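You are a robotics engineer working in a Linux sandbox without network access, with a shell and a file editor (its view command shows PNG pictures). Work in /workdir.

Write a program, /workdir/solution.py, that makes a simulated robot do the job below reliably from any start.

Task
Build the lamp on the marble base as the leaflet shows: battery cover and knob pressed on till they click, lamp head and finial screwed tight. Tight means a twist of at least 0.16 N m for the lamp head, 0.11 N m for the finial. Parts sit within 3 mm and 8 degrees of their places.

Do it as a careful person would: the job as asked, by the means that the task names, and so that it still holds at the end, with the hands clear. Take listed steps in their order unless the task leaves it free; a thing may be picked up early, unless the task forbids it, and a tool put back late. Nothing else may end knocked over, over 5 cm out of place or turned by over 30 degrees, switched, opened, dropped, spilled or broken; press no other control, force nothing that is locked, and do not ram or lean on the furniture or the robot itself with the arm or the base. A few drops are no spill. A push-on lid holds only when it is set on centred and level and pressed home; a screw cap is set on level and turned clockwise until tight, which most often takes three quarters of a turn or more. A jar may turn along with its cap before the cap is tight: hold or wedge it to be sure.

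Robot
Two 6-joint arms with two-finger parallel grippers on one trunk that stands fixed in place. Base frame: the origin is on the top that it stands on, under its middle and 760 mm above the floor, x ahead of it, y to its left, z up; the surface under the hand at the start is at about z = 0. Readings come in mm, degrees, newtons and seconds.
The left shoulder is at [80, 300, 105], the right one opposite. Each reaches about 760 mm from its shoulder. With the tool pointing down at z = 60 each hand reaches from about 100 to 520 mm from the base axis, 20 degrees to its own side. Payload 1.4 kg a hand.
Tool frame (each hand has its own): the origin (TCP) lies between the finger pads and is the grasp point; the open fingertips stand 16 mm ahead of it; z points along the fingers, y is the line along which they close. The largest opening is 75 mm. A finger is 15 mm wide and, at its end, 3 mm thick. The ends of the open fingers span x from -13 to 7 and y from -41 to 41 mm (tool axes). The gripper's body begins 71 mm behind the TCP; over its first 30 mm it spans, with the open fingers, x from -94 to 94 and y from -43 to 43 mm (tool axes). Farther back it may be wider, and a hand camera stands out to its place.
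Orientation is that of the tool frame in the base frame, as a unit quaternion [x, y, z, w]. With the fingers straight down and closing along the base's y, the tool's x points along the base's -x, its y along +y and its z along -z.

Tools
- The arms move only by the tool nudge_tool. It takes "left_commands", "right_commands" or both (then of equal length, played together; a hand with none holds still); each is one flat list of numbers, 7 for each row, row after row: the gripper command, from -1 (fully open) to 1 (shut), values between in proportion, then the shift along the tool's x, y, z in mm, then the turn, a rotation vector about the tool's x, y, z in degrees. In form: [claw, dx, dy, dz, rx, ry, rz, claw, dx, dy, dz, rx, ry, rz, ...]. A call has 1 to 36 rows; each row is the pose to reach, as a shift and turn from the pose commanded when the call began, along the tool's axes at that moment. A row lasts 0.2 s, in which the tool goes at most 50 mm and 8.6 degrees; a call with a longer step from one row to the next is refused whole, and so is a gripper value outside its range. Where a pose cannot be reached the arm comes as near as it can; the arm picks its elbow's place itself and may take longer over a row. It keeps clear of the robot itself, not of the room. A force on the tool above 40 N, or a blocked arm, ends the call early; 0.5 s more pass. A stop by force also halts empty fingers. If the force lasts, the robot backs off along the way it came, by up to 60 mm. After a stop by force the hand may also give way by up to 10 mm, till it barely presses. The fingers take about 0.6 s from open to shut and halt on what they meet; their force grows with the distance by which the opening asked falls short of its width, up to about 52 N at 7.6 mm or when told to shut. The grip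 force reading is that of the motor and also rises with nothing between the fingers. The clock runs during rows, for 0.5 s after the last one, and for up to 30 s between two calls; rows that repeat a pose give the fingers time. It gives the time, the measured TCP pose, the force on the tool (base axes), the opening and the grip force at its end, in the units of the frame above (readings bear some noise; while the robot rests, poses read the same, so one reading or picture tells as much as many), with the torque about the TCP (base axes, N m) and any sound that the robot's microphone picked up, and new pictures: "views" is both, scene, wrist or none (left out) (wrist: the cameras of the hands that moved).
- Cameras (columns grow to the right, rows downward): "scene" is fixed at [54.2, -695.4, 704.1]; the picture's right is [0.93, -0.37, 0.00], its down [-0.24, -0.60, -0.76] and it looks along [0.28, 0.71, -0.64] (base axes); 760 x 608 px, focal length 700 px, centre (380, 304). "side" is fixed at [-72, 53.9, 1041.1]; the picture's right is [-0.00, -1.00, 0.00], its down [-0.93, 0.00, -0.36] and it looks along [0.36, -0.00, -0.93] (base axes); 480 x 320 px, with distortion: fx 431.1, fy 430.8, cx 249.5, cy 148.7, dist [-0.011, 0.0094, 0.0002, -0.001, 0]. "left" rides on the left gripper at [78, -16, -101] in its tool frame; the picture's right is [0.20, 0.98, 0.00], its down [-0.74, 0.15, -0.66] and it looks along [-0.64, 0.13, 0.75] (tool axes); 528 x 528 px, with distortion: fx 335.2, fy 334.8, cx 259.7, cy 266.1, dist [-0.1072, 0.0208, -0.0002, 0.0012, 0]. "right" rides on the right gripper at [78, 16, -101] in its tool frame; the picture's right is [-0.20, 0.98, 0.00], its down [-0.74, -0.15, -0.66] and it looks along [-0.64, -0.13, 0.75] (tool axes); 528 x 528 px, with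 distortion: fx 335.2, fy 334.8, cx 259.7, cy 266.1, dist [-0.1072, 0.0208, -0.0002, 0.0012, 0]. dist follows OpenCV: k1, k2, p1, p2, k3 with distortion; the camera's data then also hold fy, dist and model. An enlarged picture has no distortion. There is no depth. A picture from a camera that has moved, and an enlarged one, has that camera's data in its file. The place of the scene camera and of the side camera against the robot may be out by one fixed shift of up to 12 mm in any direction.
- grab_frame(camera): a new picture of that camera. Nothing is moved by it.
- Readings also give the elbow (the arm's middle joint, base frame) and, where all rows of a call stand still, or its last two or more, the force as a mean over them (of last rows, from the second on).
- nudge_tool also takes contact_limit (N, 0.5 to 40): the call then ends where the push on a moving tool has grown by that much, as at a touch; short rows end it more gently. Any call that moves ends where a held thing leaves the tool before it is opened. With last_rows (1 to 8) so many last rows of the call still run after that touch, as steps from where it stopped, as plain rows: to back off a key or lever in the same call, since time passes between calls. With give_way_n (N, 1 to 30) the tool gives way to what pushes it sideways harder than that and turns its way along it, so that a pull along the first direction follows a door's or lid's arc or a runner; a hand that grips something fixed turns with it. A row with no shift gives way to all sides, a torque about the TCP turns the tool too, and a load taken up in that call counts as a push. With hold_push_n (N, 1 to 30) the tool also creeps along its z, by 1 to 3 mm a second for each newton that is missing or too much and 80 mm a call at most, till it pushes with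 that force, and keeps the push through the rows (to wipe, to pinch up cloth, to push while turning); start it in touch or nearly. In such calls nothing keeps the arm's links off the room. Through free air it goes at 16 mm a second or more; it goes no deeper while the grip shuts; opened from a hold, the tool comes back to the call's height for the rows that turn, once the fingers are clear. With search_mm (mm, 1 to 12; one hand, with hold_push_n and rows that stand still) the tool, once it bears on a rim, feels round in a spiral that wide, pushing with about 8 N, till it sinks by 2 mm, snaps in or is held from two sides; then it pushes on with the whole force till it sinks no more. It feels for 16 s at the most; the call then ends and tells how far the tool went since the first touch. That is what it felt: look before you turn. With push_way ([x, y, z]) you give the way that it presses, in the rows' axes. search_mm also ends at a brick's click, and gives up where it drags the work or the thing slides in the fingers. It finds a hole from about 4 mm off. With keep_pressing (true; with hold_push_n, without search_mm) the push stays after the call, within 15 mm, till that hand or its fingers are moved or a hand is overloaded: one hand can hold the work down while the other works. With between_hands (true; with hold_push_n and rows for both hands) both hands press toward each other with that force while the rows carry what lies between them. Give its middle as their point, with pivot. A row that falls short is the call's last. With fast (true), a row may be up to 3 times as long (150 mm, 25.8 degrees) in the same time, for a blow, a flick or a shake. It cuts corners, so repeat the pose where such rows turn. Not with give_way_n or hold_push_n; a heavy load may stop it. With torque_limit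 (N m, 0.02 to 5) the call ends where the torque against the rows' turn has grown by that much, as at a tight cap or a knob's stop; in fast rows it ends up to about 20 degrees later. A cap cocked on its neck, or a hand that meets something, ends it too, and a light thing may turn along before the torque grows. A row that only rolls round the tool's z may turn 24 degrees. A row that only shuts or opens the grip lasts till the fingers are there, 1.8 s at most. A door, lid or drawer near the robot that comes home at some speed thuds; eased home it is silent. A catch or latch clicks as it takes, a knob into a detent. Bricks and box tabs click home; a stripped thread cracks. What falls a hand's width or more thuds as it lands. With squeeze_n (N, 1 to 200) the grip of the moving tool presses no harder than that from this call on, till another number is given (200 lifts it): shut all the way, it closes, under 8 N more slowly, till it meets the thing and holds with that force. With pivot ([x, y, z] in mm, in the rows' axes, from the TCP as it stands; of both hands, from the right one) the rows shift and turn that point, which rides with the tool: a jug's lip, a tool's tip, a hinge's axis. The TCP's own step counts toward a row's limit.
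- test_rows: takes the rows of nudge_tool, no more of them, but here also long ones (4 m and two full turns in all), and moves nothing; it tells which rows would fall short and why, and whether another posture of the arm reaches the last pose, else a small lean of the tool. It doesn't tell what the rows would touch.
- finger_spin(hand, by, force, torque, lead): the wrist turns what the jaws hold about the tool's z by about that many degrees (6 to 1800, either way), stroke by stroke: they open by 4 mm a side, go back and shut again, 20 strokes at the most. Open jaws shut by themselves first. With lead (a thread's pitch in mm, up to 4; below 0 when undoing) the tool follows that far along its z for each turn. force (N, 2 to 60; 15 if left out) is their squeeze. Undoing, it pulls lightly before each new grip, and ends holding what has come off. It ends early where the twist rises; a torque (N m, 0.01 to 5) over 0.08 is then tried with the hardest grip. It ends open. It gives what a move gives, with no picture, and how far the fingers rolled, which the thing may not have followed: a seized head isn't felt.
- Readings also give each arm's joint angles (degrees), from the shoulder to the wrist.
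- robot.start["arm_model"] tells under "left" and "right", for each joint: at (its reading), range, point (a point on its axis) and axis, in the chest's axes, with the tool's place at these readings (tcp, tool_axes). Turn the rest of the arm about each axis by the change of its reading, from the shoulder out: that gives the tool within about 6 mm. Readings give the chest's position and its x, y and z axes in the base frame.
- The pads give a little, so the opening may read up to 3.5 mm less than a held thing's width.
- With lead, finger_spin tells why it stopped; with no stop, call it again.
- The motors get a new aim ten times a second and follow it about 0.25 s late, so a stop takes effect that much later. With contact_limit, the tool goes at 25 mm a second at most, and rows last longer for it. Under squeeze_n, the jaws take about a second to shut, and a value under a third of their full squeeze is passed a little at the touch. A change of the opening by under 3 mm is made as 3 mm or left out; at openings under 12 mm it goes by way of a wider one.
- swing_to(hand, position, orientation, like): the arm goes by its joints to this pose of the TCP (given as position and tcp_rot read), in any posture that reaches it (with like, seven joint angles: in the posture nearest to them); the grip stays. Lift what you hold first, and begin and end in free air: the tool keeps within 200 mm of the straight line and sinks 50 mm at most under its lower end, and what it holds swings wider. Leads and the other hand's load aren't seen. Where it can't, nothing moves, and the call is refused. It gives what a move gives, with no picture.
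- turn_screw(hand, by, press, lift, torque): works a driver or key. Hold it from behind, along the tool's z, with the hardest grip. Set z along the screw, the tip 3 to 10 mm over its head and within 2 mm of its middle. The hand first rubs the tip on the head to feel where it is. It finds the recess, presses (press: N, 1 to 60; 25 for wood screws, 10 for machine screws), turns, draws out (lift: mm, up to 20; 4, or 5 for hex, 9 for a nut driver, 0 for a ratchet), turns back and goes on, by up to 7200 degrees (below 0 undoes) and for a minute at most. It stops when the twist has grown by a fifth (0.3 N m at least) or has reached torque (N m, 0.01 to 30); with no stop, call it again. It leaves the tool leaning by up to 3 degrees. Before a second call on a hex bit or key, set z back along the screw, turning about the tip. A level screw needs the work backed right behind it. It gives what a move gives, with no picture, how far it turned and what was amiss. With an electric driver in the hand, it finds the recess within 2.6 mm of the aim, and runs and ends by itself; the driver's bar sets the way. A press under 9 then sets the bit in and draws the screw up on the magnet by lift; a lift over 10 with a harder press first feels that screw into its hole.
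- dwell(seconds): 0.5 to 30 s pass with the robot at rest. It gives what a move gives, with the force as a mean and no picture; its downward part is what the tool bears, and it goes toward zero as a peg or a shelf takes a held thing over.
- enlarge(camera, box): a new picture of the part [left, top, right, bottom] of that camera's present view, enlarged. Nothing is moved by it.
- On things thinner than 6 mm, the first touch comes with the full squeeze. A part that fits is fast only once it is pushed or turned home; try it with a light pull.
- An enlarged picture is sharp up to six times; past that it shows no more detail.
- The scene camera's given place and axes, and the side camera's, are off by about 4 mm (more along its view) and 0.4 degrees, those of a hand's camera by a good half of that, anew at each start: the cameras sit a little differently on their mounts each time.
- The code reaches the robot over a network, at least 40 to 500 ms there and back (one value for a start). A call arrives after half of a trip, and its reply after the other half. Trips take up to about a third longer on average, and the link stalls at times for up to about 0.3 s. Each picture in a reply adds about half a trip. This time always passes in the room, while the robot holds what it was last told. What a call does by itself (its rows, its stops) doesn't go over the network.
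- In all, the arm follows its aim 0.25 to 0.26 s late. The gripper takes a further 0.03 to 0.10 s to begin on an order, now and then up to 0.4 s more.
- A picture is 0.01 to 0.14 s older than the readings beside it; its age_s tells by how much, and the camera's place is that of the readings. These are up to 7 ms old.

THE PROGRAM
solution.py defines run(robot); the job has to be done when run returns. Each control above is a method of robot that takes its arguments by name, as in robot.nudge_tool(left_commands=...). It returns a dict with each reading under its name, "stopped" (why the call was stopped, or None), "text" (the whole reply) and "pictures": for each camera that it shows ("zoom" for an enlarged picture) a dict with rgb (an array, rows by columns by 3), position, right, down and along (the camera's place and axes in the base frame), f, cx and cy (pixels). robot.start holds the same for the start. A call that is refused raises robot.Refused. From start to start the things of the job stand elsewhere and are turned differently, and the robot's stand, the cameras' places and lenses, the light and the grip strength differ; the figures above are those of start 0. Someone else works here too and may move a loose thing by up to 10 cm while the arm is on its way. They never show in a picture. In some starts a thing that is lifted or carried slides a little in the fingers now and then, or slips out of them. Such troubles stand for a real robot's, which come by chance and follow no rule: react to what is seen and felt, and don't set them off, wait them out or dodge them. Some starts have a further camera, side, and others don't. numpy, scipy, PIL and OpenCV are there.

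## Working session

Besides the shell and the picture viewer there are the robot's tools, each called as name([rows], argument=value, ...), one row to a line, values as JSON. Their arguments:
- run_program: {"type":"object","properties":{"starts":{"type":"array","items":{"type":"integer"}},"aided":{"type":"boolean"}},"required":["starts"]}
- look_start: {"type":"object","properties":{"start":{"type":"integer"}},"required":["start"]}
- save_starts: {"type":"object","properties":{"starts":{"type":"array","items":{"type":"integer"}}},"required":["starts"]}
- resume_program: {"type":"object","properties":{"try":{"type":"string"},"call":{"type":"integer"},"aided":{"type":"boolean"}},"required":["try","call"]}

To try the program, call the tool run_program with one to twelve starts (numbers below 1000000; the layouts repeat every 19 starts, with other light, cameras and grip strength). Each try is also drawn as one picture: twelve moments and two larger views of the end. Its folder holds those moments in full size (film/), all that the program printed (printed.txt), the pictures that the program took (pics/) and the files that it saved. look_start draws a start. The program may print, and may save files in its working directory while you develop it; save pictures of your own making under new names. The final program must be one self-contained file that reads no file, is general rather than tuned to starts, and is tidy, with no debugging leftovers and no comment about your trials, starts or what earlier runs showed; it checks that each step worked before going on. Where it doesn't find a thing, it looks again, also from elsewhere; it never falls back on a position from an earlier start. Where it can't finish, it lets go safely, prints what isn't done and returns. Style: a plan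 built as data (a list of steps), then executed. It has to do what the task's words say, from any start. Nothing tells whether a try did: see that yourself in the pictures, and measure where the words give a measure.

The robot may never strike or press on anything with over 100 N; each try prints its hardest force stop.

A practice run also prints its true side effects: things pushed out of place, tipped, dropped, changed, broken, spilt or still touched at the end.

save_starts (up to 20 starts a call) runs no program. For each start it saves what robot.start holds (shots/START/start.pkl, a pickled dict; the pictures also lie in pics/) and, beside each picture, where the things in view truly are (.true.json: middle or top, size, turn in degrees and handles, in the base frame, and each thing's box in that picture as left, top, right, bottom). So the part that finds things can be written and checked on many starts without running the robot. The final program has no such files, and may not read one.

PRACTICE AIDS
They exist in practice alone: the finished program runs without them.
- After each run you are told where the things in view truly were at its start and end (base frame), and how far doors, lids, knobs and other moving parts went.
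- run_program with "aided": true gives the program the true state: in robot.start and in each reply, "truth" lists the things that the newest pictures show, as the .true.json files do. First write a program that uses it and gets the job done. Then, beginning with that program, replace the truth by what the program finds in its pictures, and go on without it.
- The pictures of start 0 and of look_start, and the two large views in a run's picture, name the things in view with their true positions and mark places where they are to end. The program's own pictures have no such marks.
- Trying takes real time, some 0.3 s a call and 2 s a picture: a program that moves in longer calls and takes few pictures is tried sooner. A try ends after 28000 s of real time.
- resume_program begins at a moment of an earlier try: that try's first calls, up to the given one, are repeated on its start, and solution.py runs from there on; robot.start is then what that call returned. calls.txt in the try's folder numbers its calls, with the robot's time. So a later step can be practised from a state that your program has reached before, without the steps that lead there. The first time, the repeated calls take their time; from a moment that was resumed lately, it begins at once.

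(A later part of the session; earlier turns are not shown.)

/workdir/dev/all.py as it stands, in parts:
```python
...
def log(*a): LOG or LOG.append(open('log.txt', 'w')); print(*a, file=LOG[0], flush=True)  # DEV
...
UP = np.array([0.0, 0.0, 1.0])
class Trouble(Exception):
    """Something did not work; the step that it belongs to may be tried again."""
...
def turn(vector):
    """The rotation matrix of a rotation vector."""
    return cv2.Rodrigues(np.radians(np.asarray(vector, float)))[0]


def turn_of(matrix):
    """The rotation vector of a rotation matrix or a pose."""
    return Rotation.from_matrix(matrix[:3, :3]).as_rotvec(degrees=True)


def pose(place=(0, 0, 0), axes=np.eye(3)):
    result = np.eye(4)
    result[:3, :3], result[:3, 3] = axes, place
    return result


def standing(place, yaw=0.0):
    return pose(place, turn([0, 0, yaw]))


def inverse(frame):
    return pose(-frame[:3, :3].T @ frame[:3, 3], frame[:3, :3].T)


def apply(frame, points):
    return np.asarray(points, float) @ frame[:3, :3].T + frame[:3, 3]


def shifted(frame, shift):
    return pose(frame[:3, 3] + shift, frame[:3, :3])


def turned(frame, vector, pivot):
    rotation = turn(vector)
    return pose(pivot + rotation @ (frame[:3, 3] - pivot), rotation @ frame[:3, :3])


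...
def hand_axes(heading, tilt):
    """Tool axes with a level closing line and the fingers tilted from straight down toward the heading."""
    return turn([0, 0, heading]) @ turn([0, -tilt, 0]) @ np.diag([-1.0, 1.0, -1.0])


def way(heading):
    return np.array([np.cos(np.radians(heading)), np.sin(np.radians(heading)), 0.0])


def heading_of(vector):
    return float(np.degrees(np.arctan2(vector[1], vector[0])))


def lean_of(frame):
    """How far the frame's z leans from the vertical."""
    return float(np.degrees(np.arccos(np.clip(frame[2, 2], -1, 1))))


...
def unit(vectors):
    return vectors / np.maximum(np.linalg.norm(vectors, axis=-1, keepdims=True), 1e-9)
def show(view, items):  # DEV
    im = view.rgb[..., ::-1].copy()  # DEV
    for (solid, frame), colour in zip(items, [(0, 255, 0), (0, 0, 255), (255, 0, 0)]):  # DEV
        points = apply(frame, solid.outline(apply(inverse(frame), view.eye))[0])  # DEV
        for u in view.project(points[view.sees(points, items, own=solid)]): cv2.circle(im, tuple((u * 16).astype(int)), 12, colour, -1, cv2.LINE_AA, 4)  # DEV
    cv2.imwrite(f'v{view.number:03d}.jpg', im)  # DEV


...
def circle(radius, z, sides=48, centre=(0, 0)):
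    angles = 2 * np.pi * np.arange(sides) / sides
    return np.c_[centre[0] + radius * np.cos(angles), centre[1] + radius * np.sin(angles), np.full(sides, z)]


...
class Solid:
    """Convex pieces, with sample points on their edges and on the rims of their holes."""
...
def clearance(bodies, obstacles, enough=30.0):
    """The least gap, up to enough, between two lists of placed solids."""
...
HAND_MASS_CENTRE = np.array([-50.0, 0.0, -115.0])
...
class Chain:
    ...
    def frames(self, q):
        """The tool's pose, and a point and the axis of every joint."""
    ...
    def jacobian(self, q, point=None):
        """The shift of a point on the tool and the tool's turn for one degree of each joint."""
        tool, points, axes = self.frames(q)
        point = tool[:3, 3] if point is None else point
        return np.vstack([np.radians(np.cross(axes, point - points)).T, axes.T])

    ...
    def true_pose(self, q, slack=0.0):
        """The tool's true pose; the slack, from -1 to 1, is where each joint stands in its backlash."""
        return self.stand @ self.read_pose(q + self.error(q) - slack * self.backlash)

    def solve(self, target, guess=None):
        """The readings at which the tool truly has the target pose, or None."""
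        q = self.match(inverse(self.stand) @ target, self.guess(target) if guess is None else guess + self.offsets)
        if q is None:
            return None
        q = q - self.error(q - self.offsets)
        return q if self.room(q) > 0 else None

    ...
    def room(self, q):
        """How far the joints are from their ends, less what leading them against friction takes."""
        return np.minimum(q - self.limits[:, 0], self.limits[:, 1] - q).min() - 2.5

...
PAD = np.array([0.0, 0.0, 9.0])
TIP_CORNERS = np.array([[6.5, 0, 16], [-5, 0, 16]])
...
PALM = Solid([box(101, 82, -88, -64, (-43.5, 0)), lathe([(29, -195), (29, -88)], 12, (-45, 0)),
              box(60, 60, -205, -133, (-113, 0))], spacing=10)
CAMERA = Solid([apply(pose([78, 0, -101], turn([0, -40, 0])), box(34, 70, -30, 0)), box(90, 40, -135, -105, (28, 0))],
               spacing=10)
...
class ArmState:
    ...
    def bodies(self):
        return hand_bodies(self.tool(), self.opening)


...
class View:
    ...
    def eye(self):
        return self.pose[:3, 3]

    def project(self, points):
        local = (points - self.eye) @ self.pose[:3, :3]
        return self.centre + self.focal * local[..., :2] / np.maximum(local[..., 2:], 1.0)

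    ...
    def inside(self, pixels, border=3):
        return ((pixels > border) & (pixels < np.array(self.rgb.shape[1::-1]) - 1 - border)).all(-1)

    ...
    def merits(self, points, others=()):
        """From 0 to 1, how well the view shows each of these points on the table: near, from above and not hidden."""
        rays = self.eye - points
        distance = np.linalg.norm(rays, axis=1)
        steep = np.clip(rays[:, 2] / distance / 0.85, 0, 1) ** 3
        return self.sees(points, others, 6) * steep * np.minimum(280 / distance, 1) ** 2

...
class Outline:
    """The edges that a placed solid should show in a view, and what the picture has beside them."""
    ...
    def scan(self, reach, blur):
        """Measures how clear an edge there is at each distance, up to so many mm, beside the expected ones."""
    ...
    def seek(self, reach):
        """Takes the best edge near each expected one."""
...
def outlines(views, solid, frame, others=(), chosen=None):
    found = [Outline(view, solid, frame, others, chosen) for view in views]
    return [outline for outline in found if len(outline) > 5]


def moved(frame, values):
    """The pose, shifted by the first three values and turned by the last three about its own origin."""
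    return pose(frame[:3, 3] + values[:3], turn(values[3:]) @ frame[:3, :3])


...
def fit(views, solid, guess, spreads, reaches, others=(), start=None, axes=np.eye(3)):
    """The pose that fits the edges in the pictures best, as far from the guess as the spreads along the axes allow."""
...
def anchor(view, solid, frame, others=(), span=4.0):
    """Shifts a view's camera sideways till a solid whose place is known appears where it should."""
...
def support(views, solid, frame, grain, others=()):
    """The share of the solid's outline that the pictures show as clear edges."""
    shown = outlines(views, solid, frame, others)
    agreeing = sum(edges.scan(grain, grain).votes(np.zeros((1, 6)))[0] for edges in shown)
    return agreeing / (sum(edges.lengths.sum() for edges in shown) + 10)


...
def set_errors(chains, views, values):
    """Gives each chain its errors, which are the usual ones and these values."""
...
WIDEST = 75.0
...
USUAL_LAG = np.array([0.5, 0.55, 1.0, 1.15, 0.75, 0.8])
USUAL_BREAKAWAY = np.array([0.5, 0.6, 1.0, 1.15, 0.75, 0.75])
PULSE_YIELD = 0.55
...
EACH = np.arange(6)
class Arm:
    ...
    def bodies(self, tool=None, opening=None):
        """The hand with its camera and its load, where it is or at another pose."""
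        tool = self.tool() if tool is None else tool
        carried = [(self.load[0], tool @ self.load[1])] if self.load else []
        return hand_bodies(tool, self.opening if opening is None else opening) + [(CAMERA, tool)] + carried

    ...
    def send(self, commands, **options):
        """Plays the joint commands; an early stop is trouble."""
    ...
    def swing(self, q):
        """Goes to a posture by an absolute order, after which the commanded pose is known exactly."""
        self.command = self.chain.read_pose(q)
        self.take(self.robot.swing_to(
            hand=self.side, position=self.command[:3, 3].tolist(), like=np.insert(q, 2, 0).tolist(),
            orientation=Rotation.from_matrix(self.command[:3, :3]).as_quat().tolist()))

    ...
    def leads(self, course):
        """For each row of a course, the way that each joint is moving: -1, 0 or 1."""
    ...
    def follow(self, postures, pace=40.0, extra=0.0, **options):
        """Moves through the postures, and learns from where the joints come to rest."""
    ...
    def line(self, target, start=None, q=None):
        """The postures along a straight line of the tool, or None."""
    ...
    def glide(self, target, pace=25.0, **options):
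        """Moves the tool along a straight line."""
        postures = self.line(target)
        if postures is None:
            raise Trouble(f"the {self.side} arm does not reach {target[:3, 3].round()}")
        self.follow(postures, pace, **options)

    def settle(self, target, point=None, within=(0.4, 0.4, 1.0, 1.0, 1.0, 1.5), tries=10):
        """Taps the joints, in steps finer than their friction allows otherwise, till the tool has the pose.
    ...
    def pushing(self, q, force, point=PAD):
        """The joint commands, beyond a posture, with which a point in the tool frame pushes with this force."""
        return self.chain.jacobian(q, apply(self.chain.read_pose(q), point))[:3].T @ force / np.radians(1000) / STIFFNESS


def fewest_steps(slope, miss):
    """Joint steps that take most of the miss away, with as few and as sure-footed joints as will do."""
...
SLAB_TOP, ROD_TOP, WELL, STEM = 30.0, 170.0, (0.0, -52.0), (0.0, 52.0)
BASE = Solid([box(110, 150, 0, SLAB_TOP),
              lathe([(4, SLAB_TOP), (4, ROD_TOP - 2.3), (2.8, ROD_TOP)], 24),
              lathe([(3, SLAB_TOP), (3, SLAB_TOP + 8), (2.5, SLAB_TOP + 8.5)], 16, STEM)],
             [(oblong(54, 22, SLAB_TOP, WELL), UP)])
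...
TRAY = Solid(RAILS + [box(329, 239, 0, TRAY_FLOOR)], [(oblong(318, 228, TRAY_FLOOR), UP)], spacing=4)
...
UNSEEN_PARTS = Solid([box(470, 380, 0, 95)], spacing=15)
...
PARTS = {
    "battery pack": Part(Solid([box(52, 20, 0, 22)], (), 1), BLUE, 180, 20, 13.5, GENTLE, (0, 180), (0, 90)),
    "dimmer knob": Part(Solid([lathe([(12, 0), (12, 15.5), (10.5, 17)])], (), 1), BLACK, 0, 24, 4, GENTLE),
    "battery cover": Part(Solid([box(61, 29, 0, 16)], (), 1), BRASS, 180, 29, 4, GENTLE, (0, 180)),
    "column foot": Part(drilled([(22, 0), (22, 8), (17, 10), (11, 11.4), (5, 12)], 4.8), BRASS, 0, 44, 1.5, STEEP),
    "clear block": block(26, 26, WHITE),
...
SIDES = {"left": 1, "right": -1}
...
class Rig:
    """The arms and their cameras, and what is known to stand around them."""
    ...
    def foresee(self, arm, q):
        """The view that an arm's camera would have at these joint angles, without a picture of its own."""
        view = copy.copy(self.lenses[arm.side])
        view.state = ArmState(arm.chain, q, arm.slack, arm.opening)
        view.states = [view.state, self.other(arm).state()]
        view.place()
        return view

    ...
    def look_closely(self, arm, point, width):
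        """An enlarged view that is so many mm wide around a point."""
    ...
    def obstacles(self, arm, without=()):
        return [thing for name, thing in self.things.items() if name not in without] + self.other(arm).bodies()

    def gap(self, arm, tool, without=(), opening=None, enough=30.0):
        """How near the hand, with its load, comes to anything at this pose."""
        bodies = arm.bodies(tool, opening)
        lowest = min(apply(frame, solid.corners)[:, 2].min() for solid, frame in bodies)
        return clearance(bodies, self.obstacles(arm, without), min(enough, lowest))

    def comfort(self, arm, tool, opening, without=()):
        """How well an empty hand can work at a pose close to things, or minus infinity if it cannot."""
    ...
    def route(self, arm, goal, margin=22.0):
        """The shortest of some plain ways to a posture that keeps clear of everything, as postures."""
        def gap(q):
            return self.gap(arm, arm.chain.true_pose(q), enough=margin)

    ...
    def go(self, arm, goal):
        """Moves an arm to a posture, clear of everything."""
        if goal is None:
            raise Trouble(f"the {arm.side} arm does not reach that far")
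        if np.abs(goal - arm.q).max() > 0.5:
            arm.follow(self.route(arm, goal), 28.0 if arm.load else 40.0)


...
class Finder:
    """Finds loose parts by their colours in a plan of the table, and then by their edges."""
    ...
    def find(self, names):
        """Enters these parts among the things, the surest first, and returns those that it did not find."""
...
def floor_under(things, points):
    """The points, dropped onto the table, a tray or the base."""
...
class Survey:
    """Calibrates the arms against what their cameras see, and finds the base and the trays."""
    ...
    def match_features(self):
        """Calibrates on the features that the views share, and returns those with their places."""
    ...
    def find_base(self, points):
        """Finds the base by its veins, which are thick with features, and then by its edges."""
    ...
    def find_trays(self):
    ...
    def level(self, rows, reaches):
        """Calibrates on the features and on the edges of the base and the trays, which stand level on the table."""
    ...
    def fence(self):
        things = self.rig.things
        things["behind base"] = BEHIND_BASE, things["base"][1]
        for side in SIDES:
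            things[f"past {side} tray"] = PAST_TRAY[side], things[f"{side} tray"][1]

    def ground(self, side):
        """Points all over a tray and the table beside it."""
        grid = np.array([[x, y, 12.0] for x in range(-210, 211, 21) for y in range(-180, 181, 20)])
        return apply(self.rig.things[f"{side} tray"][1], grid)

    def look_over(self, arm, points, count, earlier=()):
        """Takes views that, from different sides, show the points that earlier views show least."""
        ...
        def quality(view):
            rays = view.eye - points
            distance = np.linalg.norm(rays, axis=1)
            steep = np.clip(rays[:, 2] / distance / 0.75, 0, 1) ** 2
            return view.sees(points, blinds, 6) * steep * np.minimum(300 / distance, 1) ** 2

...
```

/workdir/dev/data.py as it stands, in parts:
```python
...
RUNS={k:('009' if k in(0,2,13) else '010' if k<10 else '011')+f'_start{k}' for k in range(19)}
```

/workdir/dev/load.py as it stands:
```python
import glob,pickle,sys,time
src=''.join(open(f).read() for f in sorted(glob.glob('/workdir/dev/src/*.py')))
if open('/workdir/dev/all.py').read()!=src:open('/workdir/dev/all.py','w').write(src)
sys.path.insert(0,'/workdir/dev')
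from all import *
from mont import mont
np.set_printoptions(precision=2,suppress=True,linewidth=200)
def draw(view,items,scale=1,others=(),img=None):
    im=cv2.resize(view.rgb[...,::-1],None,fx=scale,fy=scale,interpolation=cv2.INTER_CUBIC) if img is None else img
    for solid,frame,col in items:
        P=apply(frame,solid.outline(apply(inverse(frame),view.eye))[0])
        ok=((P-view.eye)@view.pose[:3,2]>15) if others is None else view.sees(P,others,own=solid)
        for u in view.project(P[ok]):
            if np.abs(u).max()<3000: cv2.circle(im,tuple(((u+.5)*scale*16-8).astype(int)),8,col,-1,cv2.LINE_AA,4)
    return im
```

```bash
cd /workdir/dev && python3 - <<'E'
def sub(p,*pairs):
    s=open(p).read()
    for a,b in zip(pairs[::2],pairs[1::2]):
        if isinstance(a,tuple):
            i=s.index(a[0]);j=s.index(a[1],i) if a[1] else len(s);s=s[:i]+b+s[j:]
        else:
            assert s.count(a)==1,(p,a,s.count(a));s=s.replace(a,b)
    open(p,'w').write(s)
import inspect
open('ed.py','w').write('''def sub(p,*pairs):
    import glob
    p=glob.glob('/workdir/dev/src/'+p+'*')[0] if p[0].isdigit() else p
    s=open(p).read()
    for a,b in zip(pairs[::2],pairs[1::2]):
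        if isinstance(a,tuple):
            i=s.index(a[0]);j=s.index(a[1],i) if a[1] else len(s);s=s[:i]+b+s[j:]
        else:
            assert s.count(a)==1,(p,a,s.count(a));s=s.replace(a,b)
    open(p,'w').write(s)
''')
E
python3 - <<'E'
import sys;sys.path.insert(0,'/workdir/dev')
from ed import sub
sub('20',('    def error(self, q):','    def true_pose'),'''    def loads(self, q):
        """The lever, in units of 100 mm, of the weight that each joint bears."""
        tool, points, axes = self.frames(q)
        reaches = apply(tool, HAND_MASS_CENTRE) - points
        reaches[1] += (points[2] - points[1]) / 2
        return (reaches[:, 0] * axes[:, 1] - reaches[:, 1] * axes[:, 0]) / 100

    def forearm(self, q):
        """The pose of the forearm, with its x from the elbow to the wrist."""
        _, points, axes = self.frames(q + self.offsets)
        along = unit(points[3] - points[2])
        return self.stand @ pose(points[2], np.c_[along, axes[2], np.cross(along, axes[2])])

    def error(self, q):
        """The true joint angles less the read ones: fixed offsets, and the sag under the hand's weight."""
        return self.offsets + self.sag * self.loads(q)

''')
sub('25','''

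@dataclass
class ArmState''','''FOREARM = Solid([np.array([[x, y, z] for x, z in ((-40, -40), (-40, 40), (50, 95), (290, 40), (290, -40)) for y in (-45, 45)])],
                spacing=20)


@dataclass
class ArmState''')
sub('35',('def search(','def fit('),'''def best_change(shown, spans, grain, size, axes):
    """The change of pose within the spans along the axes, on a grid as fine as the grain, that suits the outlines best."""
    levers = np.r_[1, 1, 1, np.full(3, np.radians(size))]
    counts = np.ceil(np.array(spans) * levers / grain).astype(int)
    grid = np.array(list(itertools.product(*[range(-n, n + 1) for n in counts])))
    changes = (grid * grain / levers) @ np.kron(np.eye(2), axes.T)
    votes = sum(edges.scan(np.linalg.norm(counts) * grain, grain).votes(changes) for edges in shown) + 1e-6
    return changes[np.argmax(votes * (1 - 0.1 * (grid ** 2).sum(1) / (counts @ counts)))]


def search(views, solid, frame, spans, grain, others=(), axes=np.eye(3)):
    return moved(frame, best_change(outlines(views, solid, frame, others), spans, grain, solid.size, axes))


''',('def anchor(','def support('),'''def anchor(view, known, guide, others):
    """The sideways shift of a view's camera that makes known solids, and above all the guide, appear where they are."""
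    axes, before = view.pose[:3, :3], view.eye
    shown = [edges for thing in known for edges in outlines([view], *thing, others)]
    if sum(edges.lengths.sum() for edges in shown) > 20:
        view.pose = shifted(view.pose, -best_change(shown, [7, 7, 0, 0, 0, 0], 0.8, 1, axes)[:3])
    if sum(edges.lengths.sum() for edges in outlines([view], *guide, others)) > 15:
        seen = fit([view], *guide, [2, 2, 0, 0, 0, 0], [1.3, 0.9, 0.6], others, axes=axes)
        view.pose = shifted(view.pose, (guide[1] - seen)[:3, 3])
    log('    anchor', (view.eye - before) @ axes, 'support', round(support([view], *guide, 0.4, others), 2))  # DEV
    return view.eye - before


''')
sub('45',('USUAL_LAG =','PULSE_YIELD'),'''FRICTION = np.array([0.43, 0.2, 1.0, 0.62, 0.68, 0.8])
FRICTION_BY_LOAD = np.array([0.0, 0.26, 0.0, 0.47, 0.6, 0.0])
DROOP = np.array([0.0, 0.08, 0.17, 0.0, 0.0, 0.0])
TAP_SCATTER = np.array([0.07, 0.13, 0.09, 0.08, 0.07, 0.07])
''',
'''        self.lag = np.array([USUAL_LAG, USUAL_LAG])
        self.breakaway = np.array([USUAL_BREAKAWAY, USUAL_BREAKAWAY])
''','''        self.lag, self.breakaway = np.array([DROOP, -DROOP]), np.zeros((2, 6))
''',
'''    def take(self, reply):''','''    def links(self, q):
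        """The hand and the forearm in a posture."""
        return self.bodies(self.chain.true_pose(q)) + [(FOREARM, self.chain.forearm(q))]

    def drag(self, q, ways):
        """How far each joint, moving in these ways, stays behind its command."""
        return FRICTION + FRICTION_BY_LOAD * np.abs(self.chain.loads(q)) + self.lag[(ways > 0).astype(int), EACH]

    def take(self, reply):''',
('    def follow(','    def line('),'''    def follow(self, postures, pace=40.0, push=0.0, free=True, **options):
        """Moves through the postures, pushing down with so many N; in free air it learns from where it comes to rest."""
        course, before = self.course(postures, pace), self.q
        ways = self.leads(course)
        commands = [q + way * self.drag(q, way) + self.pushing(q, -push * UP) for q, way in zip(course, ways)]
        self.send([*commands, commands[-1]], **options)
        if free:
            sure = (ways[-1] * (course[-1] - course[max(-6, -len(course))]) > 0.6) & (np.abs(self.q - before) > 1)
            self.learn(self.lag, ways[-1], 0.5 * np.clip(ways[-1] * (course[-1] - self.q), -0.3, 0.3) * sure)
        log('     follow short', ways[-1] * (course[-1] - self.q), 'ways', ways[-1])  # DEV
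        return commands[-1] - self.q

    @staticmethod
    def learn(table, ways, change):
        index = (ways > 0).astype(int), EACH
        table[index] = np.clip(table[index] + change * np.abs(ways), -0.5, 1.0)

''',
('    def settle(','    def pushing('),'''    def settle(self, target, point, within, tries=8):
        """Taps the joints, in steps finer than their friction allows otherwise, till the tool has the pose.

        The tolerances are those of a point in the tool frame: sideways, in height, in lean and in heading."""
        within = np.array(within)[[0, 0, 1, 2, 2, 3]]
        for count in range(tries + 1):
            tool = self.tool()
            miss = np.r_[apply(target, point) - apply(tool, point), turn_of(target @ inverse(tool))] / within
            log('     settle miss', miss * within)  # DEV
            if np.abs(miss).max() < 1 + 0.06 * count:
                return True
            if count < tries:
                self.tap(fewest_steps(self.chain.jacobian(self.q, apply(tool, point)) / within[:, None], miss))
        return False

    def tap(self, wanted):
        """Moves each joint by about so much, with a short pulse past its friction."""
        ways, before = np.sign(wanted), self.q
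        wanted = np.abs(wanted) + np.abs(ways) * self.chain.backlash * (1 - ways * self.slack)
        small, drag = wanted < 0.6, self.drag(before, ways)
        pulse = ways * (drag + np.where(small, self.breakaway[(ways > 0).astype(int), EACH] + wanted / PULSE_YIELD, wanted))
        rest = ways * np.where(small, wanted, drag + wanted)
        self.send([before + pulse, before + pulse, before + rest, before + rest])
        gone = ways * (self.q - before)
        short = np.clip(0.6 * (wanted - gone) / PULSE_YIELD, -0.3, 0.3)
        self.learn(self.breakaway, ways, np.where(gone < 0.03, 0.12 + 0.5 * wanted, short) * small)
        self.learn(self.lag, ways, 0.4 * short * ~small)
        log('     tap', wanted * ways, 'gone', self.q - before)  # DEV

    def set_opening(self, opening, **options):
        """Works the fingers and leaves the arm as it is."""
        self.asked_opening = float(np.clip(opening, 0, WIDEST))
        row = [1 - 2 * self.asked_opening / WIDEST, 0, 0, 0, 0, 0, 0]
        self.take(self.robot.nudge_tool(**{f"{self.side}_commands": row * (2 if opening else 6)}, **options))
        log('   fingers', self.side, self.reply['time_s'], self.opening, self.reply[self.side + '_grip_force'], self.tool()[:3, 3], self.reply['stopped'] or '', [(k, v) for k, v in self.reply.items() if 'sound' in k] or '')  # DEV

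''','scatter = 0.07 * np','scatter = TAP_SCATTER * np')
sub('55',('    def obstacles(','    def comfort('),'''    def gap(self, arm, q, enough=30.0, without=()):
        """How near the hand, with its load, comes to anything in this posture; the other arm counts as wider than it is."""
        links, other = arm.links(q), self.other(arm)
        lowest = min(apply(frame, solid.corners)[:, 2].min() for solid, frame in links)
        things = [thing for name, thing in self.things.items() if name not in without]
        least = clearance(links[:-1], things, min(enough, lowest))
        return clearance(links, other.links(other.q), least + ELBOW_ROOM) - ELBOW_ROOM

''','RAISINGS = [','ELBOW_ROOM = 40.0\nRAISINGS = [',
('    def vantage(','    def route('),'''    def posture(self, arm, tool, gap=25.0):
        """The joint angles for a pose that is well clear of everything, or None."""
        q = arm.chain.solve(tool)
        return q if q is not None and arm.chain.room(q) > 2 and self.gap(arm, q, gap) >= gap else None

    def vantage(self, arm, point, merit, count=30):
        """The posture, of the present one and some that look at a point, whose view has the most merit."""
        on_tool, bearing = self.lenses[arm.side].on_tool, heading_of(point - arm.chain.points[0])

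        def drawn():
            askew, tilt, distance, up, aside = self.random.uniform([-75, 10, 220, 8, -12], [75, 70, 330, 26, 12])
            axes = hand_axes(bearing + askew, tilt)
            return self.posture(arm, pose(point - axes @ (on_tool[:3, 3] + distance * turn([aside, -up, 0])[:, 2]), axes))

        found = list(itertools.islice((q for q in (drawn() for _ in range(50 * count)) if q is not None), count))
        if self.gap(arm, arm.q) >= 18:
            found.append(arm.q)
        if not found:
            raise Trouble(f"the {arm.side} hand finds no place to look from")
        return max(found, key=lambda q: merit(self.foresee(arm, q)) * (1.3 if q is arm.q else 1))

''','return self.gap(arm, arm.chain.true_pose(q), enough=margin)','return self.gap(arm, q, margin)','if np.abs(goal - arm.q).max() > 0.5:','if np.abs(goal - arm.q).max() > 1.2:')
sub('60',('    def first_looks(','        for side, sign in SIDES'),'''    def raise_hands(self):
        for arm in self.rig.arms.values():
            arm.glide(turned(shifted(arm.tool(), [-15, 0, 55]), [0, -14, 0], arm.tool()[:3, 3]))
            arm.follow([arm.rest])
            arm.swing(arm.rest - [0, 2, 0, 0, 0, 0])

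    def first_looks(self):
''',('        def quality(view):','        covered, chosen ='),'''        choices = []
        for _ in range(3000):
            bearing, radius, z, tilt, askew, roll = self.rig.random.uniform([-85, 170, 125, -5, -75, -12], [85, 460, 250, 30, 75, 12])
            tool = pose(foot * [1, 1, 0] + radius * way(bearing) + z * UP, hand_axes(bearing + askew, tilt) @ turn([0, 0, roll]))
            if (q := self.rig.posture(arm, tool)) is not None:
                choices.append((q, self.rig.foresee(arm, q).merits(points, blinds)))
                if len(choices) == 150:
                    break
''','sum(map(quality, earlier), np.zeros(len(points))), []','sum((view.merits(points, blinds) for view in earlier), np.zeros(len(points))), []',
('    def run(self):',None),'''    def seek(self, names, place):
        """Finds parts anew: around the place where they were, and failing that all over the table."""
        things, views = self.rig.things, []
        for name in names:
            things.pop(name, None)
        arms = sorted((arm for arm in self.rig.arms.values() if not arm.load),
                      key=lambda arm: np.linalg.norm(arm.chain.points[0] - place))
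        near = np.vstack([circle(radius, 12, 16, place) for radius in (15, 35, 60, 90, 120)])
        middle = apply(things["base"][1], [[x, y, 12] for x in range(-260, 121, 20) for y in range(-120, 121, 20)])
        rounds = [(arm, near, 3) for arm in arms] + [(arm, np.vstack([self.ground(arm.side), middle]), 9) for arm in arms]
        for arm, points, count in rounds:
            self.rig.go(self.rig.other(arm), self.rig.other(arm).rest)
            things["unseen"] = UNSEEN_PARTS, pose(points.mean(0) * [1, 1, 0])
            try:
                views += self.look_over(arm, points, count, views)
            finally:
                del things["unseen"]
            names = Finder(things, views).find(names)
            if not names:
                return
        raise Trouble(f"not found: {', '.join(names)}")

    def run(self):
        things = self.rig.things
        self.raise_hands()
        self.first_looks()
        rows, points = self.match_features()
        self.find_base(points)
        self.level(rows, [4, 2.5])
        self.find_trays()
        self.fence()
        for side, arm in self.rig.arms.items():
            things["unseen"] = UNSEEN_PARTS, things[f"{side} tray"][1]
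            self.views += self.look_over(arm, self.ground(side), 9, self.views)
            self.rig.go(arm, arm.rest)
        del things["unseen"]
        rows = self.match_features()[0]
        self.level(rows, [3, 2, 1.5])
        if missing := Finder(things, self.views).find(PARTS):
            self.seek(missing, things["left tray"][1][:3, 3])
''')
sub('52',('    def resting(','def drilled'),'''    def grips(self, frame):
        """For the part in this pose, each way to grip it: the tool's pose in its frame, its width there, and a cost."""
        if lean_of(frame) < 40:
            for (rank, tilt), heading in itertools.product(enumerate(self.tilts), self.headings):
                yield self.grip(heading, tilt), self.width, rank
            return
        corners, belly = apply(frame, self.solid.corners), apply(frame, [0, 0, min(self.solid.height / 2, self.tips + 7)])
        for flip, tilt in itertools.product((0, 180), LYING_TILTS):
            axes = hand_axes(heading_of(frame[:3, 2]) + flip, tilt)
            lift = max(0, corners[:, 2].min() + 1.5 - belly[2] - ((TIP_CORNERS - PAD) @ axes[2]).min())
            yield inverse(frame) @ pose(belly + lift * UP, axes) @ pose(-PAD), np.ptp(corners @ axes[:, 1]), 0

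    def resting(self, place, yaw, lean=0):
        """Its pose when it rests with its lower body over a place on a level top."""
        axes = turn([0, 0, yaw]) @ turn([lean, 0, 0])
        return pose(place - 8 * axes[:, 2] * [1, 1, 0] - (self.solid.corners @ axes[2]).min() * UP, axes)


''','GENTLE = (15, 22, 8, 30, 38)\n','GENTLE = (15, 22, 8, 30, 38)\nLYING_TILTS = (-22, -14, -6, 1, 8, 20, 34, 43)\n',
'(80, 88, 72, 96), leans','(42, 38), leans','STEEP = (38, 33, 28)','STEEP = (40, 36, 43, 32, 28)','4, (40, 37))','4, (42, 46, 38))','(42, 39)),\n}','(44, 47, 40)),\n}')
E
cat > src/70_hands.py <<'E'


# ---------------------------------------------------------------- taking and setting down

HOVER = 40.0
PLAY, EASE = 13.0, 7.0
SQUEEZE = 18.0


@dataclass
class Hold:
    """A way to hold a part: the arm, the tool's pose in the part's frame, and the part's width there."""
    arm: Arm
    grip: np.ndarray
    width: float
    worth: float = 0.0


class Hands:
    """Takes parts up, measures how they sit in the fingers, and sets them down."""

    def __init__(self, rig):
        self.rig, self.things = rig, rig.things

    def others(self, *without):
        """What may hide a thing from a camera."""
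        return [thing for name, thing in self.things.items() if name not in without and (name in PARTS or name == "base")]

    def worth(self, name, hold, frame, heights=(0, HOVER), play=PLAY):
        """How well a hold suits a part at these heights over a pose; minus infinity if it does not."""
        total = 0.0
        for height in heights:
            total += self.rig.comfort(hold.arm, shifted(frame @ hold.grip, height * UP), hold.width + play, [name])
            if total == -np.inf:
                break
        return total / len(heights)

    def holds(self, name, frame):
        """The ways in which a part at that pose can be taken from above."""
        found = []
        for arm, (grip, width, cost) in itertools.product(self.rig.arms.values(), PARTS[name].grips(frame)):
            hold = Hold(arm, grip, width)
            hold.worth = self.worth(name, hold, frame) - 0.7 * cost
            if hold.worth > -np.inf:
                found.append(hold)
        return found

    def locate(self, arm, name, span):
        """Measures a part's pose, near where it is thought to be, in a close view."""
        part, frame, others = PARTS[name], self.things[name][1], self.others(name)
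        view = self.rig.look_closely(arm, apply(frame, part.solid.middle), 2 * part.solid.bound + 2 * span + 10)
        yaw = float(part.period > 0 or lean_of(frame) > 20)
        start = search([view], part.solid, frame, [span, span, 0, 0, 0, 0], 0.7, others, view.pose[:3, :3])
        seen = fit([view], part.solid, frame, [2, 2, 1.5, 0, 0, 4 * yaw], [1.5, 1, 0.6], others, start)
        sure = support([view], part.solid, seen, 0.4, others)
        log('    locate', name, (seen - frame)[:3, 3], turn_of(seen @ inverse(frame)), 'support', round(sure, 2)); show(view, [(part.solid, seen)])  # DEV
        if sure < BARELY_SEEN:
            raise Lost(name, frame[:3, 3])
        self.things[name] = part.solid, seen
        return seen

    def close(self, name, hold, squeeze=SQUEEZE):
        hold.arm.set_opening(0, squeeze_n=squeeze)
        if not -4.5 < hold.arm.opening - hold.width < 2.5:
            raise Trouble(f"the fingers missed the {name}")

    def take(self, name, hold):
        arm, part = hold.arm, PARTS[name]
        arm.asked_opening = min(hold.width + PLAY, WIDEST)
        self.rig.go(arm, arm.chain.solve(shifted(self.things[name][1] @ hold.grip, HOVER * UP)))
        arm.glide(shifted(self.locate(arm, name, 5) @ hold.grip, 1.5 * UP))
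        arm.settle(self.locate(arm, name, 2) @ hold.grip, PAD, (1.3, 1.2, 1.5, 2))
        self.close(name, hold)
        arm.load, arm.weight = (part.solid, inverse(arm.tool()) @ self.things.pop(name)[1]), part.weight
        arm.glide(shifted(arm.tool(), HOVER * UP))
        self.inspect(arm, name)

    def inspect(self, arm, name):
        """Measures how the part sits in the fingers."""
        solid, held = arm.load
        frame, axes = arm.tool() @ held, arm.tool()[:3, :3]
        view = self.rig.look_closely(arm, apply(frame, solid.middle), 2 * solid.bound + 14)
        start = search([view], solid, frame, [4, 3, 4, 0, 0, 0], 0.7, axes=axes)
        seen = fit([view], solid, frame, [2, 1.5, 2, 1, 5, 1], [1.5, 1, 0.6], (), start, axes)
        sure = support([view], solid, seen, 0.4)
        log('    inspect', name, (seen - frame)[:3, 3] @ axes, turn_of(seen @ inverse(frame)) @ axes, 'held y', apply(inverse(arm.tool()) @ seen, solid.middle)[1].round(2), 'support', round(sure, 2)); show(view, [(solid, seen)])  # DEV
        if sure < BARELY_SEEN:
            raise Trouble(f"the {name} is not in the fingers as it should be")
        arm.load = solid, inverse(arm.tool()) @ seen

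    def set_down(self, name, hold, frame, settled):
        """Puts the held part on the table at a pose, from which it comes to rest in another."""
        arm, tool = hold.arm, frame @ inverse(hold.arm.load[1])
        self.rig.go(arm, arm.chain.solve(shifted(tool, 0.8 * HOVER * UP)))
        arm.glide(shifted(tool, 2 * UP))
        arm.settle(tool, PAD, (4, 1.2, 2.5, 4), 3)
        self.let_go(name, hold, settled, PLAY)

    def let_go(self, name, hold, frame, play=EASE):
        self.things[name] = PARTS[name].solid, frame
        hold.arm.load, hold.arm.weight = None, 0.0
        hold.arm.set_opening(hold.width + play)
        self.back_off(hold.arm)

    def back_off(self, arm):
        """Draws the hand up and back, in the plane of its fingers, to where it has the most room."""
        tool = arm.tool()
        back = unit(np.cross(UP, tool[:3, 1]))
        ways = [arm.line(shifted(tool, rise * UP + draw * back)) for rise, draw in ((45, 0), (42, 25), (32, 42), (20, 50), (8, 55))]
        gaps = [([self.rig.gap(arm, q) for q in way], way) for way in ways if way]
        if not gaps:
            raise Trouble(f"the {arm.side} hand cannot back off")
        arm.follow(max(gaps, key=lambda each: each[0][-1] + 20 * min(*each[0], 1))[1], 25)
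E
cat > src/80_lamp.py <<'E'


# ---------------------------------------------------------------- building the lamp

STATIONS = [(-140, 0), (-165, 30), (-165, -30), (-110, 50), (-110, -50), (-200, 0)]
APPROACH = 12.0
EASY = -25.0


@dataclass
class Step:
    """A part, its seat in the frame of the base, and how it gets there."""
    name: str
    seat: tuple
    guide: str          # the thing that it goes onto or into
    gates: tuple        # the heights of its foot at which it has to be lined up with the guide
    finish: str = "rest"


class Builder:
    def __init__(self, rig, survey):
        self.rig, self.survey, self.things, self.hands = rig, survey, rig.things, Hands(rig)
        self.drift = {side: np.zeros(3) for side in SIDES}
        self.built = ["base"]

    def seat(self, step, yaw=0.0, height=None):
        return self.things["base"][1] @ standing([*step.seat[:2], step.seat[2] if height is None else height], yaw)

    def best_way(self, step, frame, known):
        """The worth of the best way to take a part from a pose straight to its seat, the hold, and its turn there."""
        def worth(hold, yaw):
            gate = self.seat(step, yaw, step.gates[-1])
            key = hold.arm.side, *(gate @ hold.grip)[:3].round(2).ravel()
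            if key not in known:
                heights = step.gates[0] - step.gates[-1] + APPROACH, -8
                known[key] = self.hands.worth(step.name, hold, gate, heights, EASE)
            return known[key]

        def whole(hold, yaw):
            twist = 0.5 * worth(hold, yaw - 45) if step.finish == "screw" else 0
            return hold.worth + worth(hold, yaw) + twist, hold, yaw

        yaws = np.arange(0, 360, PARTS[step.name].period or 15)
        ways = itertools.starmap(whole, itertools.product(self.hands.holds(step.name, frame), yaws))
        return max(ways, key=lambda way: way[0], default=(-np.inf, None, 0))

    def best_relay(self, step, known):
        """The worth of the best way by a free place on the table, the hold, and the poses to let go and to rest in."""
        part, frame = PARTS[step.name], self.things[step.name][1]
        holds, lying = self.hands.holds(step.name, frame), lean_of(frame) > 40
        lean = np.degrees(np.arctan2(frame[2, 1], frame[2, 2]))
        manners = [(0, np.copysign(rest, lean)) for rest in (12, 24, 33)] + [(lean, lean)] if lying else [(0, 0)]
        best = -np.inf, None, None, None
        for place in floor_under(self.things, apply(self.things["base"][1], np.c_[STATIONS, np.zeros(len(STATIONS))])):
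            @functools.cache
            def onward(yaw, lean):
                return self.best_way(step, part.resting(place, yaw, lean), known)[0]

            for (rest, release), yaw in itertools.product(manners, range(0, 360, 30 if lying or part.period else 360)):
                settled = part.resting(place, yaw, rest)
                if clearance([(part.solid, settled)], [thing for name, thing in self.things.items() if name != step.name]) < 12:
                    continue
                for hold in sorted(holds, key=lambda hold: -hold.worth)[:16 if lying else 4]:
                    for spin in range(0, 360, 360 if lying or part.period else 30):
                        let_go = part.resting(place, yaw + spin, release)
                        worth = hold.worth + self.hands.worth(step.name, hold, let_go) - ((release - rest) / 12) ** 2
                        if worth / 2 > best[0] and (worth := worth / 2 + onward(yaw, rest)) > best[0]:
                            best = worth, hold, let_go, settled
            if best[0] > EASY - 5:
                break
        return best

    def fetch(self, step):
        """Takes a part so that it can go to its seat, if need be after setting it down elsewhere first."""
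        known = {}
        for relays in range(3):
            worth, hold, yaw = self.best_way(step, self.things[step.name][1], known)
            relay = self.best_relay(step, known) if worth < (-np.inf, EASY)[relays == 0] or worth == -np.inf else (-np.inf,)
            log('  way', worth, hold and (hold.arm.side, round(180 - lean_of(hold.grip)), round(hold.worth, 1)), 'relay', relay[0])  # DEV
            if max(worth, relay[0]) == -np.inf:
                break
            hold = relay[1] if relay[0] > worth else hold
            self.make_room(hold.arm, shifted(self.things[step.name][1] @ hold.grip, HOVER * UP))
            self.hands.take(step.name, hold)
            if relay[0] <= worth:
                return hold, yaw
            self.make_room(hold.arm, relay[2] @ hold.grip)
            self.hands.set_down(step.name, *relay[1:])
        raise Trouble(f"no grip takes the {step.name} to its seat")

    def make_room(self, arm, *tools):
        """Sends the other arm to rest if it is near where this one is going."""
        other = self.rig.other(arm)
        links = [link for tool in tools if (q := arm.chain.solve(tool)) is not None for link in arm.links(q)]
        if clearance(links, other.links(other.q), 100) < ELBOW_ROOM + 20:
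            self.rig.go(other, other.rest)

    def watch(self, arm, step, goal):
        """Puts the other hand where it sees the part and its guide from another side."""
        watcher, solid, guide = self.rig.other(arm), PARTS[step.name].solid, self.things[step.guide]
        point, others = goal[:3, 3], self.hands.others(step.name)
        own = unit((point - self.rig.foresee(arm, arm.q).eye)[:2])

        def merit(view):
            sight = unit(point - view.eye)
            shown = (Outline(view, solid, goal, others),
                     Outline(view, *guide, others + [(solid, goal)],
                             lambda points: np.linalg.norm(apply(guide[1], points) - point, axis=1) < solid.bound + 20))
            across = np.prod([edges.lengths @ edges.normals[:, 0] ** 2 for edges in shown])
            return abs(own[0] * sight[1] - own[1] * sight[0]) * np.sqrt(across) * view.inside(view.project(point), 70)

        self.rig.go(watcher, self.rig.vantage(watcher, point, merit))

    def views(self, step, frame, guide, arms=None):
        """Close views of a part at the lamp, with each camera's place set right by what is built already."""
        solid, views = PARTS[step.name].solid, []
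        for arm in arms or self.rig.arms.values():
            view = self.rig.look_closely(arm, apply(frame, solid.middle) - 12 * UP, 2 * solid.bound + 45)
            view.pose = shifted(view.pose, self.drift[arm.side])
            self.drift[arm.side] += anchor(view, [self.things[name] for name in self.built], self.things[guide],
                                           self.hands.others(step.name) + [(solid, frame)])
            views.append(view)
        return views

    def measure(self, arm, step):
        """Measures the held part against its guide with both cameras."""
        solid, held = arm.load
        frame, axes, others = arm.tool() @ held, arm.tool()[:3, :3], self.hands.others()
        views = self.views(step, frame, step.guide)
        start = search(views, solid, frame, [5, 5, 5, 0, 0, 0], 0.9, others)
        seen = fit(views, solid, start, [2, 2, 2, 1, 3, 1], [1.5, 1, 0.6], others, axes=axes)
        sure = [support([view], solid, seen, 0.4, others) for view in views]
        log('    measure', (seen - frame)[:3, 3], turn_of(seen @ inverse(frame)), 'support', np.round(sure, 2), 'off', (inverse(self.seat(step, 0, 0)) @ seen)[:3, 3], 'lean', round(lean_of(seen), 1), self.drift); [show(view, [(solid, seen), self.things[step.guide]]) for view in views]  # DEV
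        if max(sure) < BARELY_SEEN:
            raise Trouble(f"the {step.name} is not in the fingers as it should be")
        arm.load = solid, inverse(arm.tool()) @ seen
        return seen

    def aim(self, step, yaw, height):
        """The part's pose at a height on the axis of its guide."""
        goal, guide = self.seat(step, yaw, height), self.things[step.guide][1]
        if step.guide != "base":
            goal[:2, 3] = (guide[:3, 3] + (height - guide[2, 3]) * guide[:3, 2])[:2]
        return goal

    def bring(self, arm, step, goal, sideways=0.45, height=1.6, tries=8):
        """Settles the held part on a pose."""
        held, heading = arm.load[1], 0.8 if PARTS[step.name].period == 180 else 3.0
        return arm.settle(goal @ inverse(held), held[:3, 3], (sideways, height, 1.3, heading), tries)

    def enter(self, hold, step, yaw):
        """Lines the held part up at each gate and lowers it a little way past the last one."""
        arm, above = hold.arm, self.aim(step, yaw, step.gates[0] + APPROACH)
        self.make_room(arm, above @ hold.grip)
        self.rig.go(arm, arm.chain.solve(above @ inverse(arm.load[1])))
        self.watch(arm, step, self.aim(step, yaw, step.gates[0] + 3))
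        self.drift = {side: np.zeros(3) for side in SIDES}
        self.measure(arm, step)
        over = self.aim(step, yaw, step.gates[-1] + 3.5)
        arm.glide(over @ inverse(arm.load[1]), 15)
        for _ in range(3):
            self.bring(arm, step, over)
            if np.linalg.norm((self.measure(arm, step) - over)[:2, 3]) < 1.0:
                break
        self.bring(arm, step, over)
        self.bring(arm, step, shifted(over, -4 * UP), 0.7, 1.5, 4)
        self.bring(arm, step, shifted(over, -8 * UP), 1.5, 2.0, 2)

    def lower(self, arm, step, yaw):
        """Lowers the part till it is seated or the palm comes near the rod."""
        goal = self.aim(step, yaw, step.seat[2]) @ inverse(arm.load[1])
        while clearance([(PALM, goal), (CAMERA, goal)], self.things.values()) < 4 and goal[2, 3] < arm.tool()[2, 3]:
            goal = shifted(goal, 2 * UP)
        arm.glide(goal, 12, free=False)
        log('    lowered', (inverse(self.seat(step)) @ arm.tool() @ arm.load[1])[:3, 3], 'wanted', (inverse(self.seat(step)) @ goal @ arm.load[1])[:3, 3])  # DEV

    def press(self, arm, step, yaw):
        """Pushes the held part down, harder and harder, till it clicks."""
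        arm.set_opening(0, squeeze_n=45)
        q = arm.chain.solve(self.aim(step, yaw, step.seat[2]) @ inverse(arm.load[1]), arm.q)
        for force in (5, 10, 15, 20, 25, 30, 35):
            if "click" in arm.sounds:
                break
            arm.send([q + arm.pushing(q, -share * force * UP) for share in (0.9, 1, 1, 1)])
            seen = inverse(self.seat(step, yaw)) @ arm.tool() @ arm.load[1]; log('    press', force, seen[:3, 3], turn_of(seen), arm.sounds)  # DEV
        arm.send([q + arm.pushing(q, -share * force * UP) for share in (0.7, 0.4, 0.1, 0, 0)])

    def check(self, step, yaw):
        """Measures how far a part is from its seat."""
        part, seat, others = PARTS[step.name], self.seat(step, yaw), self.hands.others(step.name)
        views = self.views(step, seat, step.guide)
        start = search(views, part.solid, seat, [2, 2, 6, 0, 0, 20 * (part.period == 45)], 0.9, others)
        seen = fit(views, part.solid, start, [1, 1, 2, 1, 1, 5 * (part.period > 0)], [1.5, 1, 0.6], others)
        log('    CHECK', step.name, (seen - seat)[:3, 3], turn_of(seen @ inverse(seat)), [round(support([view], part.solid, seen, 0.4, others), 2) for view in views]); [show(view, [(part.solid, seen), self.things['base']]) for view in views]  # DEV
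        self.things[step.name] = part.solid, seen

    def do(self, step):
        hold, yaw = self.fetch(step)
        hold.arm.sounds = ""
        self.enter(hold, step, yaw)
        self.lower(hold.arm, step, yaw)
        if step.finish == "press":
            self.press(hold.arm, step, yaw)
        self.hands.let_go(step.name, hold, self.seat(step, yaw))
        self.check(step, yaw)
        self.built.append(step.name)


STUD_TOP = 242.0
PLAN = [
    Step("battery pack", (*WELL, 18), "base", (SLAB_TOP,)),
    Step("dimmer knob", (*STEM, 30), "base", (38.5,), "press"),
    Step("battery cover", (*WELL, 30), "base", (40,), "press"),
    Step("column foot", (0, 0, 30), "base", (ROD_TOP,)),
    Step("clear block", (0, 0, 42), "base", (ROD_TOP,)),
    Step("first ring", (0, 0, 68), "base", (ROD_TOP,)),
    Step("amber block", (0, 0, 78), "base", (ROD_TOP,)),
    Step("second ring", (0, 0, 102), "base", (ROD_TOP,)),
    Step("green block", (0, 0, 112), "base", (ROD_TOP,)),
    Step("third ring", (0, 0, 132), "base", (ROD_TOP,)),
    Step("red bead", (0, 0, 142), "base", (ROD_TOP,)),
    Step("lamp head", (0, 0, 160), "base", (ROD_TOP,), "screw"),
    Step("diffuser tube", (0, 0, 175.5), "lamp head", (STUD_TOP, 181.5)),
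    Step("lampshade", (0, 0, 145.5), "lamp head", (STUD_TOP, 166)),
    Step("finial", (0, 0, 232.5), "lamp head", (STUD_TOP,), "screw"),
]
E
python3 - <<'E'
import sys;sys.path.insert(0,'/workdir/dev')
from ed import sub
sub('00','''

# ---------------------------------------------------------------- geometry''','''

class Lost(Trouble):
    """A part is no longer at the place where it was."""

    def __init__(self, name, place):
        super().__init__(f"the {name} is not where it was")
        self.name, self.place = name, place


# ---------------------------------------------------------------- geometry''')
sub('58','WELL_SEEN = 0.33','WELL_SEEN, BARELY_SEEN = 0.33, 0.25')
E
cat > t16.py <<'E'
from data import *
class Fake:
    Refused=Exception
def offline(k):
    A.keep=lambda *a:None
    r=Fake();r.start=pickle.load(open('/workdir/runs/'+RUNS[k]+'/start.pkl','rb'));rig=Rig(r);s=Survey(rig)
    set_errors(s.chains,[],pickle.load(open(f'cal/{k}.pkl','rb'))[0]);T=pickle.load(open(f'cal/found{k}.pkl','rb'))
    T.setdefault('lampshade',dict(pickle.load(open('cal/parts.pkl','rb'))[k])['lampshade'])
    rig.things.update({n:(PARTS[n].solid if n in PARTS else BASE if n=='base' else TRAY,f) for n,f in T.items()});s.fence()
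    for a in rig.arms.values():a.q=a.rest
    return rig,s
if __name__=='__main__':
  for k in map(int,sys.argv[1:]):
    rig,s=offline(k);b=Builder(rig,s);out='';t0=time.time()
    for step in PLAN:
        known={};w,h,yaw=b.best_way(step,b.things[step.name][1],known);n=step.name.split()
        out+=f' {n[0][:3]}{n[-1][0]}'+(f' {h.arm.side[0]}{180-lean_of(h.grip):.0f} {-w:.0f}' if w>-np.inf else ' NONE')
        if w<EASY:
            r=b.best_relay(step,known);out+=f'(relay {-r[0]:.0f}'
            if r[1]:w,h,yaw=b.best_way(step,r[3],known);out+=f' {r[1].arm.side[0]}>{h.arm.side[0]}{180-lean_of(h.grip):.0f}'
            out+=')'
        b.things[step.name]=PARTS[step.name].solid,b.seat(step);out+=','
    print(k,round(time.time()-t0),out,flush=True)
E
sleep 500; cat a.txt b.txt
```

```text
0 71  batp 0/34 dimk 70/28 batc 80/32 colf 86/39 cleb 50/27 ambb 66/0 greb 59/0 firr 82/50 secr 72/50 thir 70/50 redb 76/39 lamh 73/28 dift 77/22 laml 76/0 finf 63/57
1 73  batp 0/23 dimk 70/28 batc 78/27 colf 87/40 cleb 47/27 ambb 63/0 greb 59/0 firr 82/65 secr 70/65 thir 63/65 redb 73/41 lamh 65/31 dift 52/21 laml 77/0 finf 74/56
2 74  batp 0/36(lying 1.0) dimk 44/31 batc 79/31 colf 85/47 cleb 44/33 ambb 64/0 greb 61/0 firr 76/58 secr 70/58 thir 68/58 redb 78/42 lamh 74/30 dift 77/27 laml 70/0 finf 68/56
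3 70  batp 0/24 dimk 50/34 batc 78/30 colf 85/47 cleb 47/30 ambb 63/0 greb 63/0 firr 80/58 secr 80/58 thir 68/58 redb 77/40 lamh 72/33 dift 75/39 laml 72/0 finf 66/58
4 71  batp 0/28 dimk 70/34 batc 79/26 colf 81/39 cleb 46/30 ambb 66/0 greb 57/0 firr 81/58 secr 66/58 thir 65/58 redb 67/32 lamh 62/34 dift 80/26 laml 74/23 finf 66/64
5 71  batp 0/32 dimk 67/36 batc 78/31 colf 85/37 cleb 47/25 ambb 64/0 greb 59/0 firr 82/58 secr 80/58 thir 80/58 redb 72/36 lamh 59/31 dift 78/29 laml 73/0 finf 71/53
6 76  batp 0/30 dimk 58/32 batc 79/28 colf 85/46 cleb 49/27 ambb 64/0 greb 59/0 firr 80/54 secr 79/54 thir 64/54 redb 70/39 lamh 75/31 dift 75/24 laml 75/0 finf 63/54
7 77  batp 0/30 dimk 69/35 batc 55/31 colf 71/36 cleb 47/25 ambb 64/0 greb 60/0 firr 82/67 secr 81/67 thir 69/67 redb 68/41 lamh 65/30 dift 67/26 laml 73/0 finf 74/63
8 83  batp 0/33 dimk 46/38 !!6 batc 73/42 colf 70/34 cleb 45/28 ambb 61/0 greb 58/0 firr 76/48 secr 72/48 thir 68/48 redb 65/37 lamh 58/30 dift 71/36 laml 66/25 finf 57/59
9 77  batp 0/33 dimk 58/31 batc 73/34 colf 76/37 cleb 52/28 ambb 67/0 greb 59/0 firr 81/53 secr 80/53 thir 77/53 redb 73/43 lamh 61/33 dift 74/24 laml 73/0 finf 64/54
10 70  batp 0/36 dimk 61/30 batc 81/30 colf 86/33 cleb 47/29 ambb 66/0 greb 61/0 firr 80/57 secr 79/57 thir 74/57 redb 69/36 lamh 70/33 dift 70/27 laml 74/17 finf 71/56
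11 80  batp 0/30(lying 0.0) dimk 70/30 batc 72/38 colf 84/42 cleb 41/25 ambb 61/15 greb 58/0 firr 79/59 secr 78/59 thir 77/59 redb 77/40 lamh 66/28 dift 74/32 laml 73/9 finf 71/60
12 75  batp 0/30 dimk 72/33 batc 81/36 colf 87/46 cleb 50/31 ambb 67/0 greb 62/0 firr 82/56 secr 81/56 thir 66/56 redb 69/44 lamh 71/29 dift 78/34 laml 74/0 finf 62/65
13 69  batp 0/0 dimk 55/35 batc 74/34 colf 86/32 cleb 50/25 ambb 66/0 greb 60/0 firr 82/56 secr 78/56 thir 66/56 redb 75/0 lamh 57/34 dift 81/22 laml 73/0 finf 68/62
14 80  batp 0/29 dimk 56/35 batc 80/31 colf 83/33 cleb 49/29 ambb 67/0 greb 60/0 firr 81/62 secr 76/62 thir 72/62 redb 68/41 lamh 65/28 dift 81/25 laml 73/0 finf 75/58
15 80  batp 0/29 dimk 68/28 batc 78/33 colf 78/50 cleb 52/29 ambb 61/0 greb 63/0 firr 83/58 secr 80/58 thir 73/58 redb 76/38 lamh 75/38 dift 78/26 laml 72/0 finf 74/65
16 79  batp 0/27 dimk 48/40 batc 80/35 colf 84/37 cleb 47/28 ambb 66/0 greb 55/0 firr 79/55 secr 79/55 thir 66/55 redb 68/37 lamh 69/31 dift 76/26 laml 0/0 !!none finf 64/57
17 78  batp 0/33 dimk 59/45 batc 77/34 colf 86/38 cleb 46/30 ambb 64/0 greb 59/0 firr 82/54 secr 82/54 thir 73/54 redb 71/39 lamh 65/33 dift 70/36 laml 71/0 finf 65/59
```

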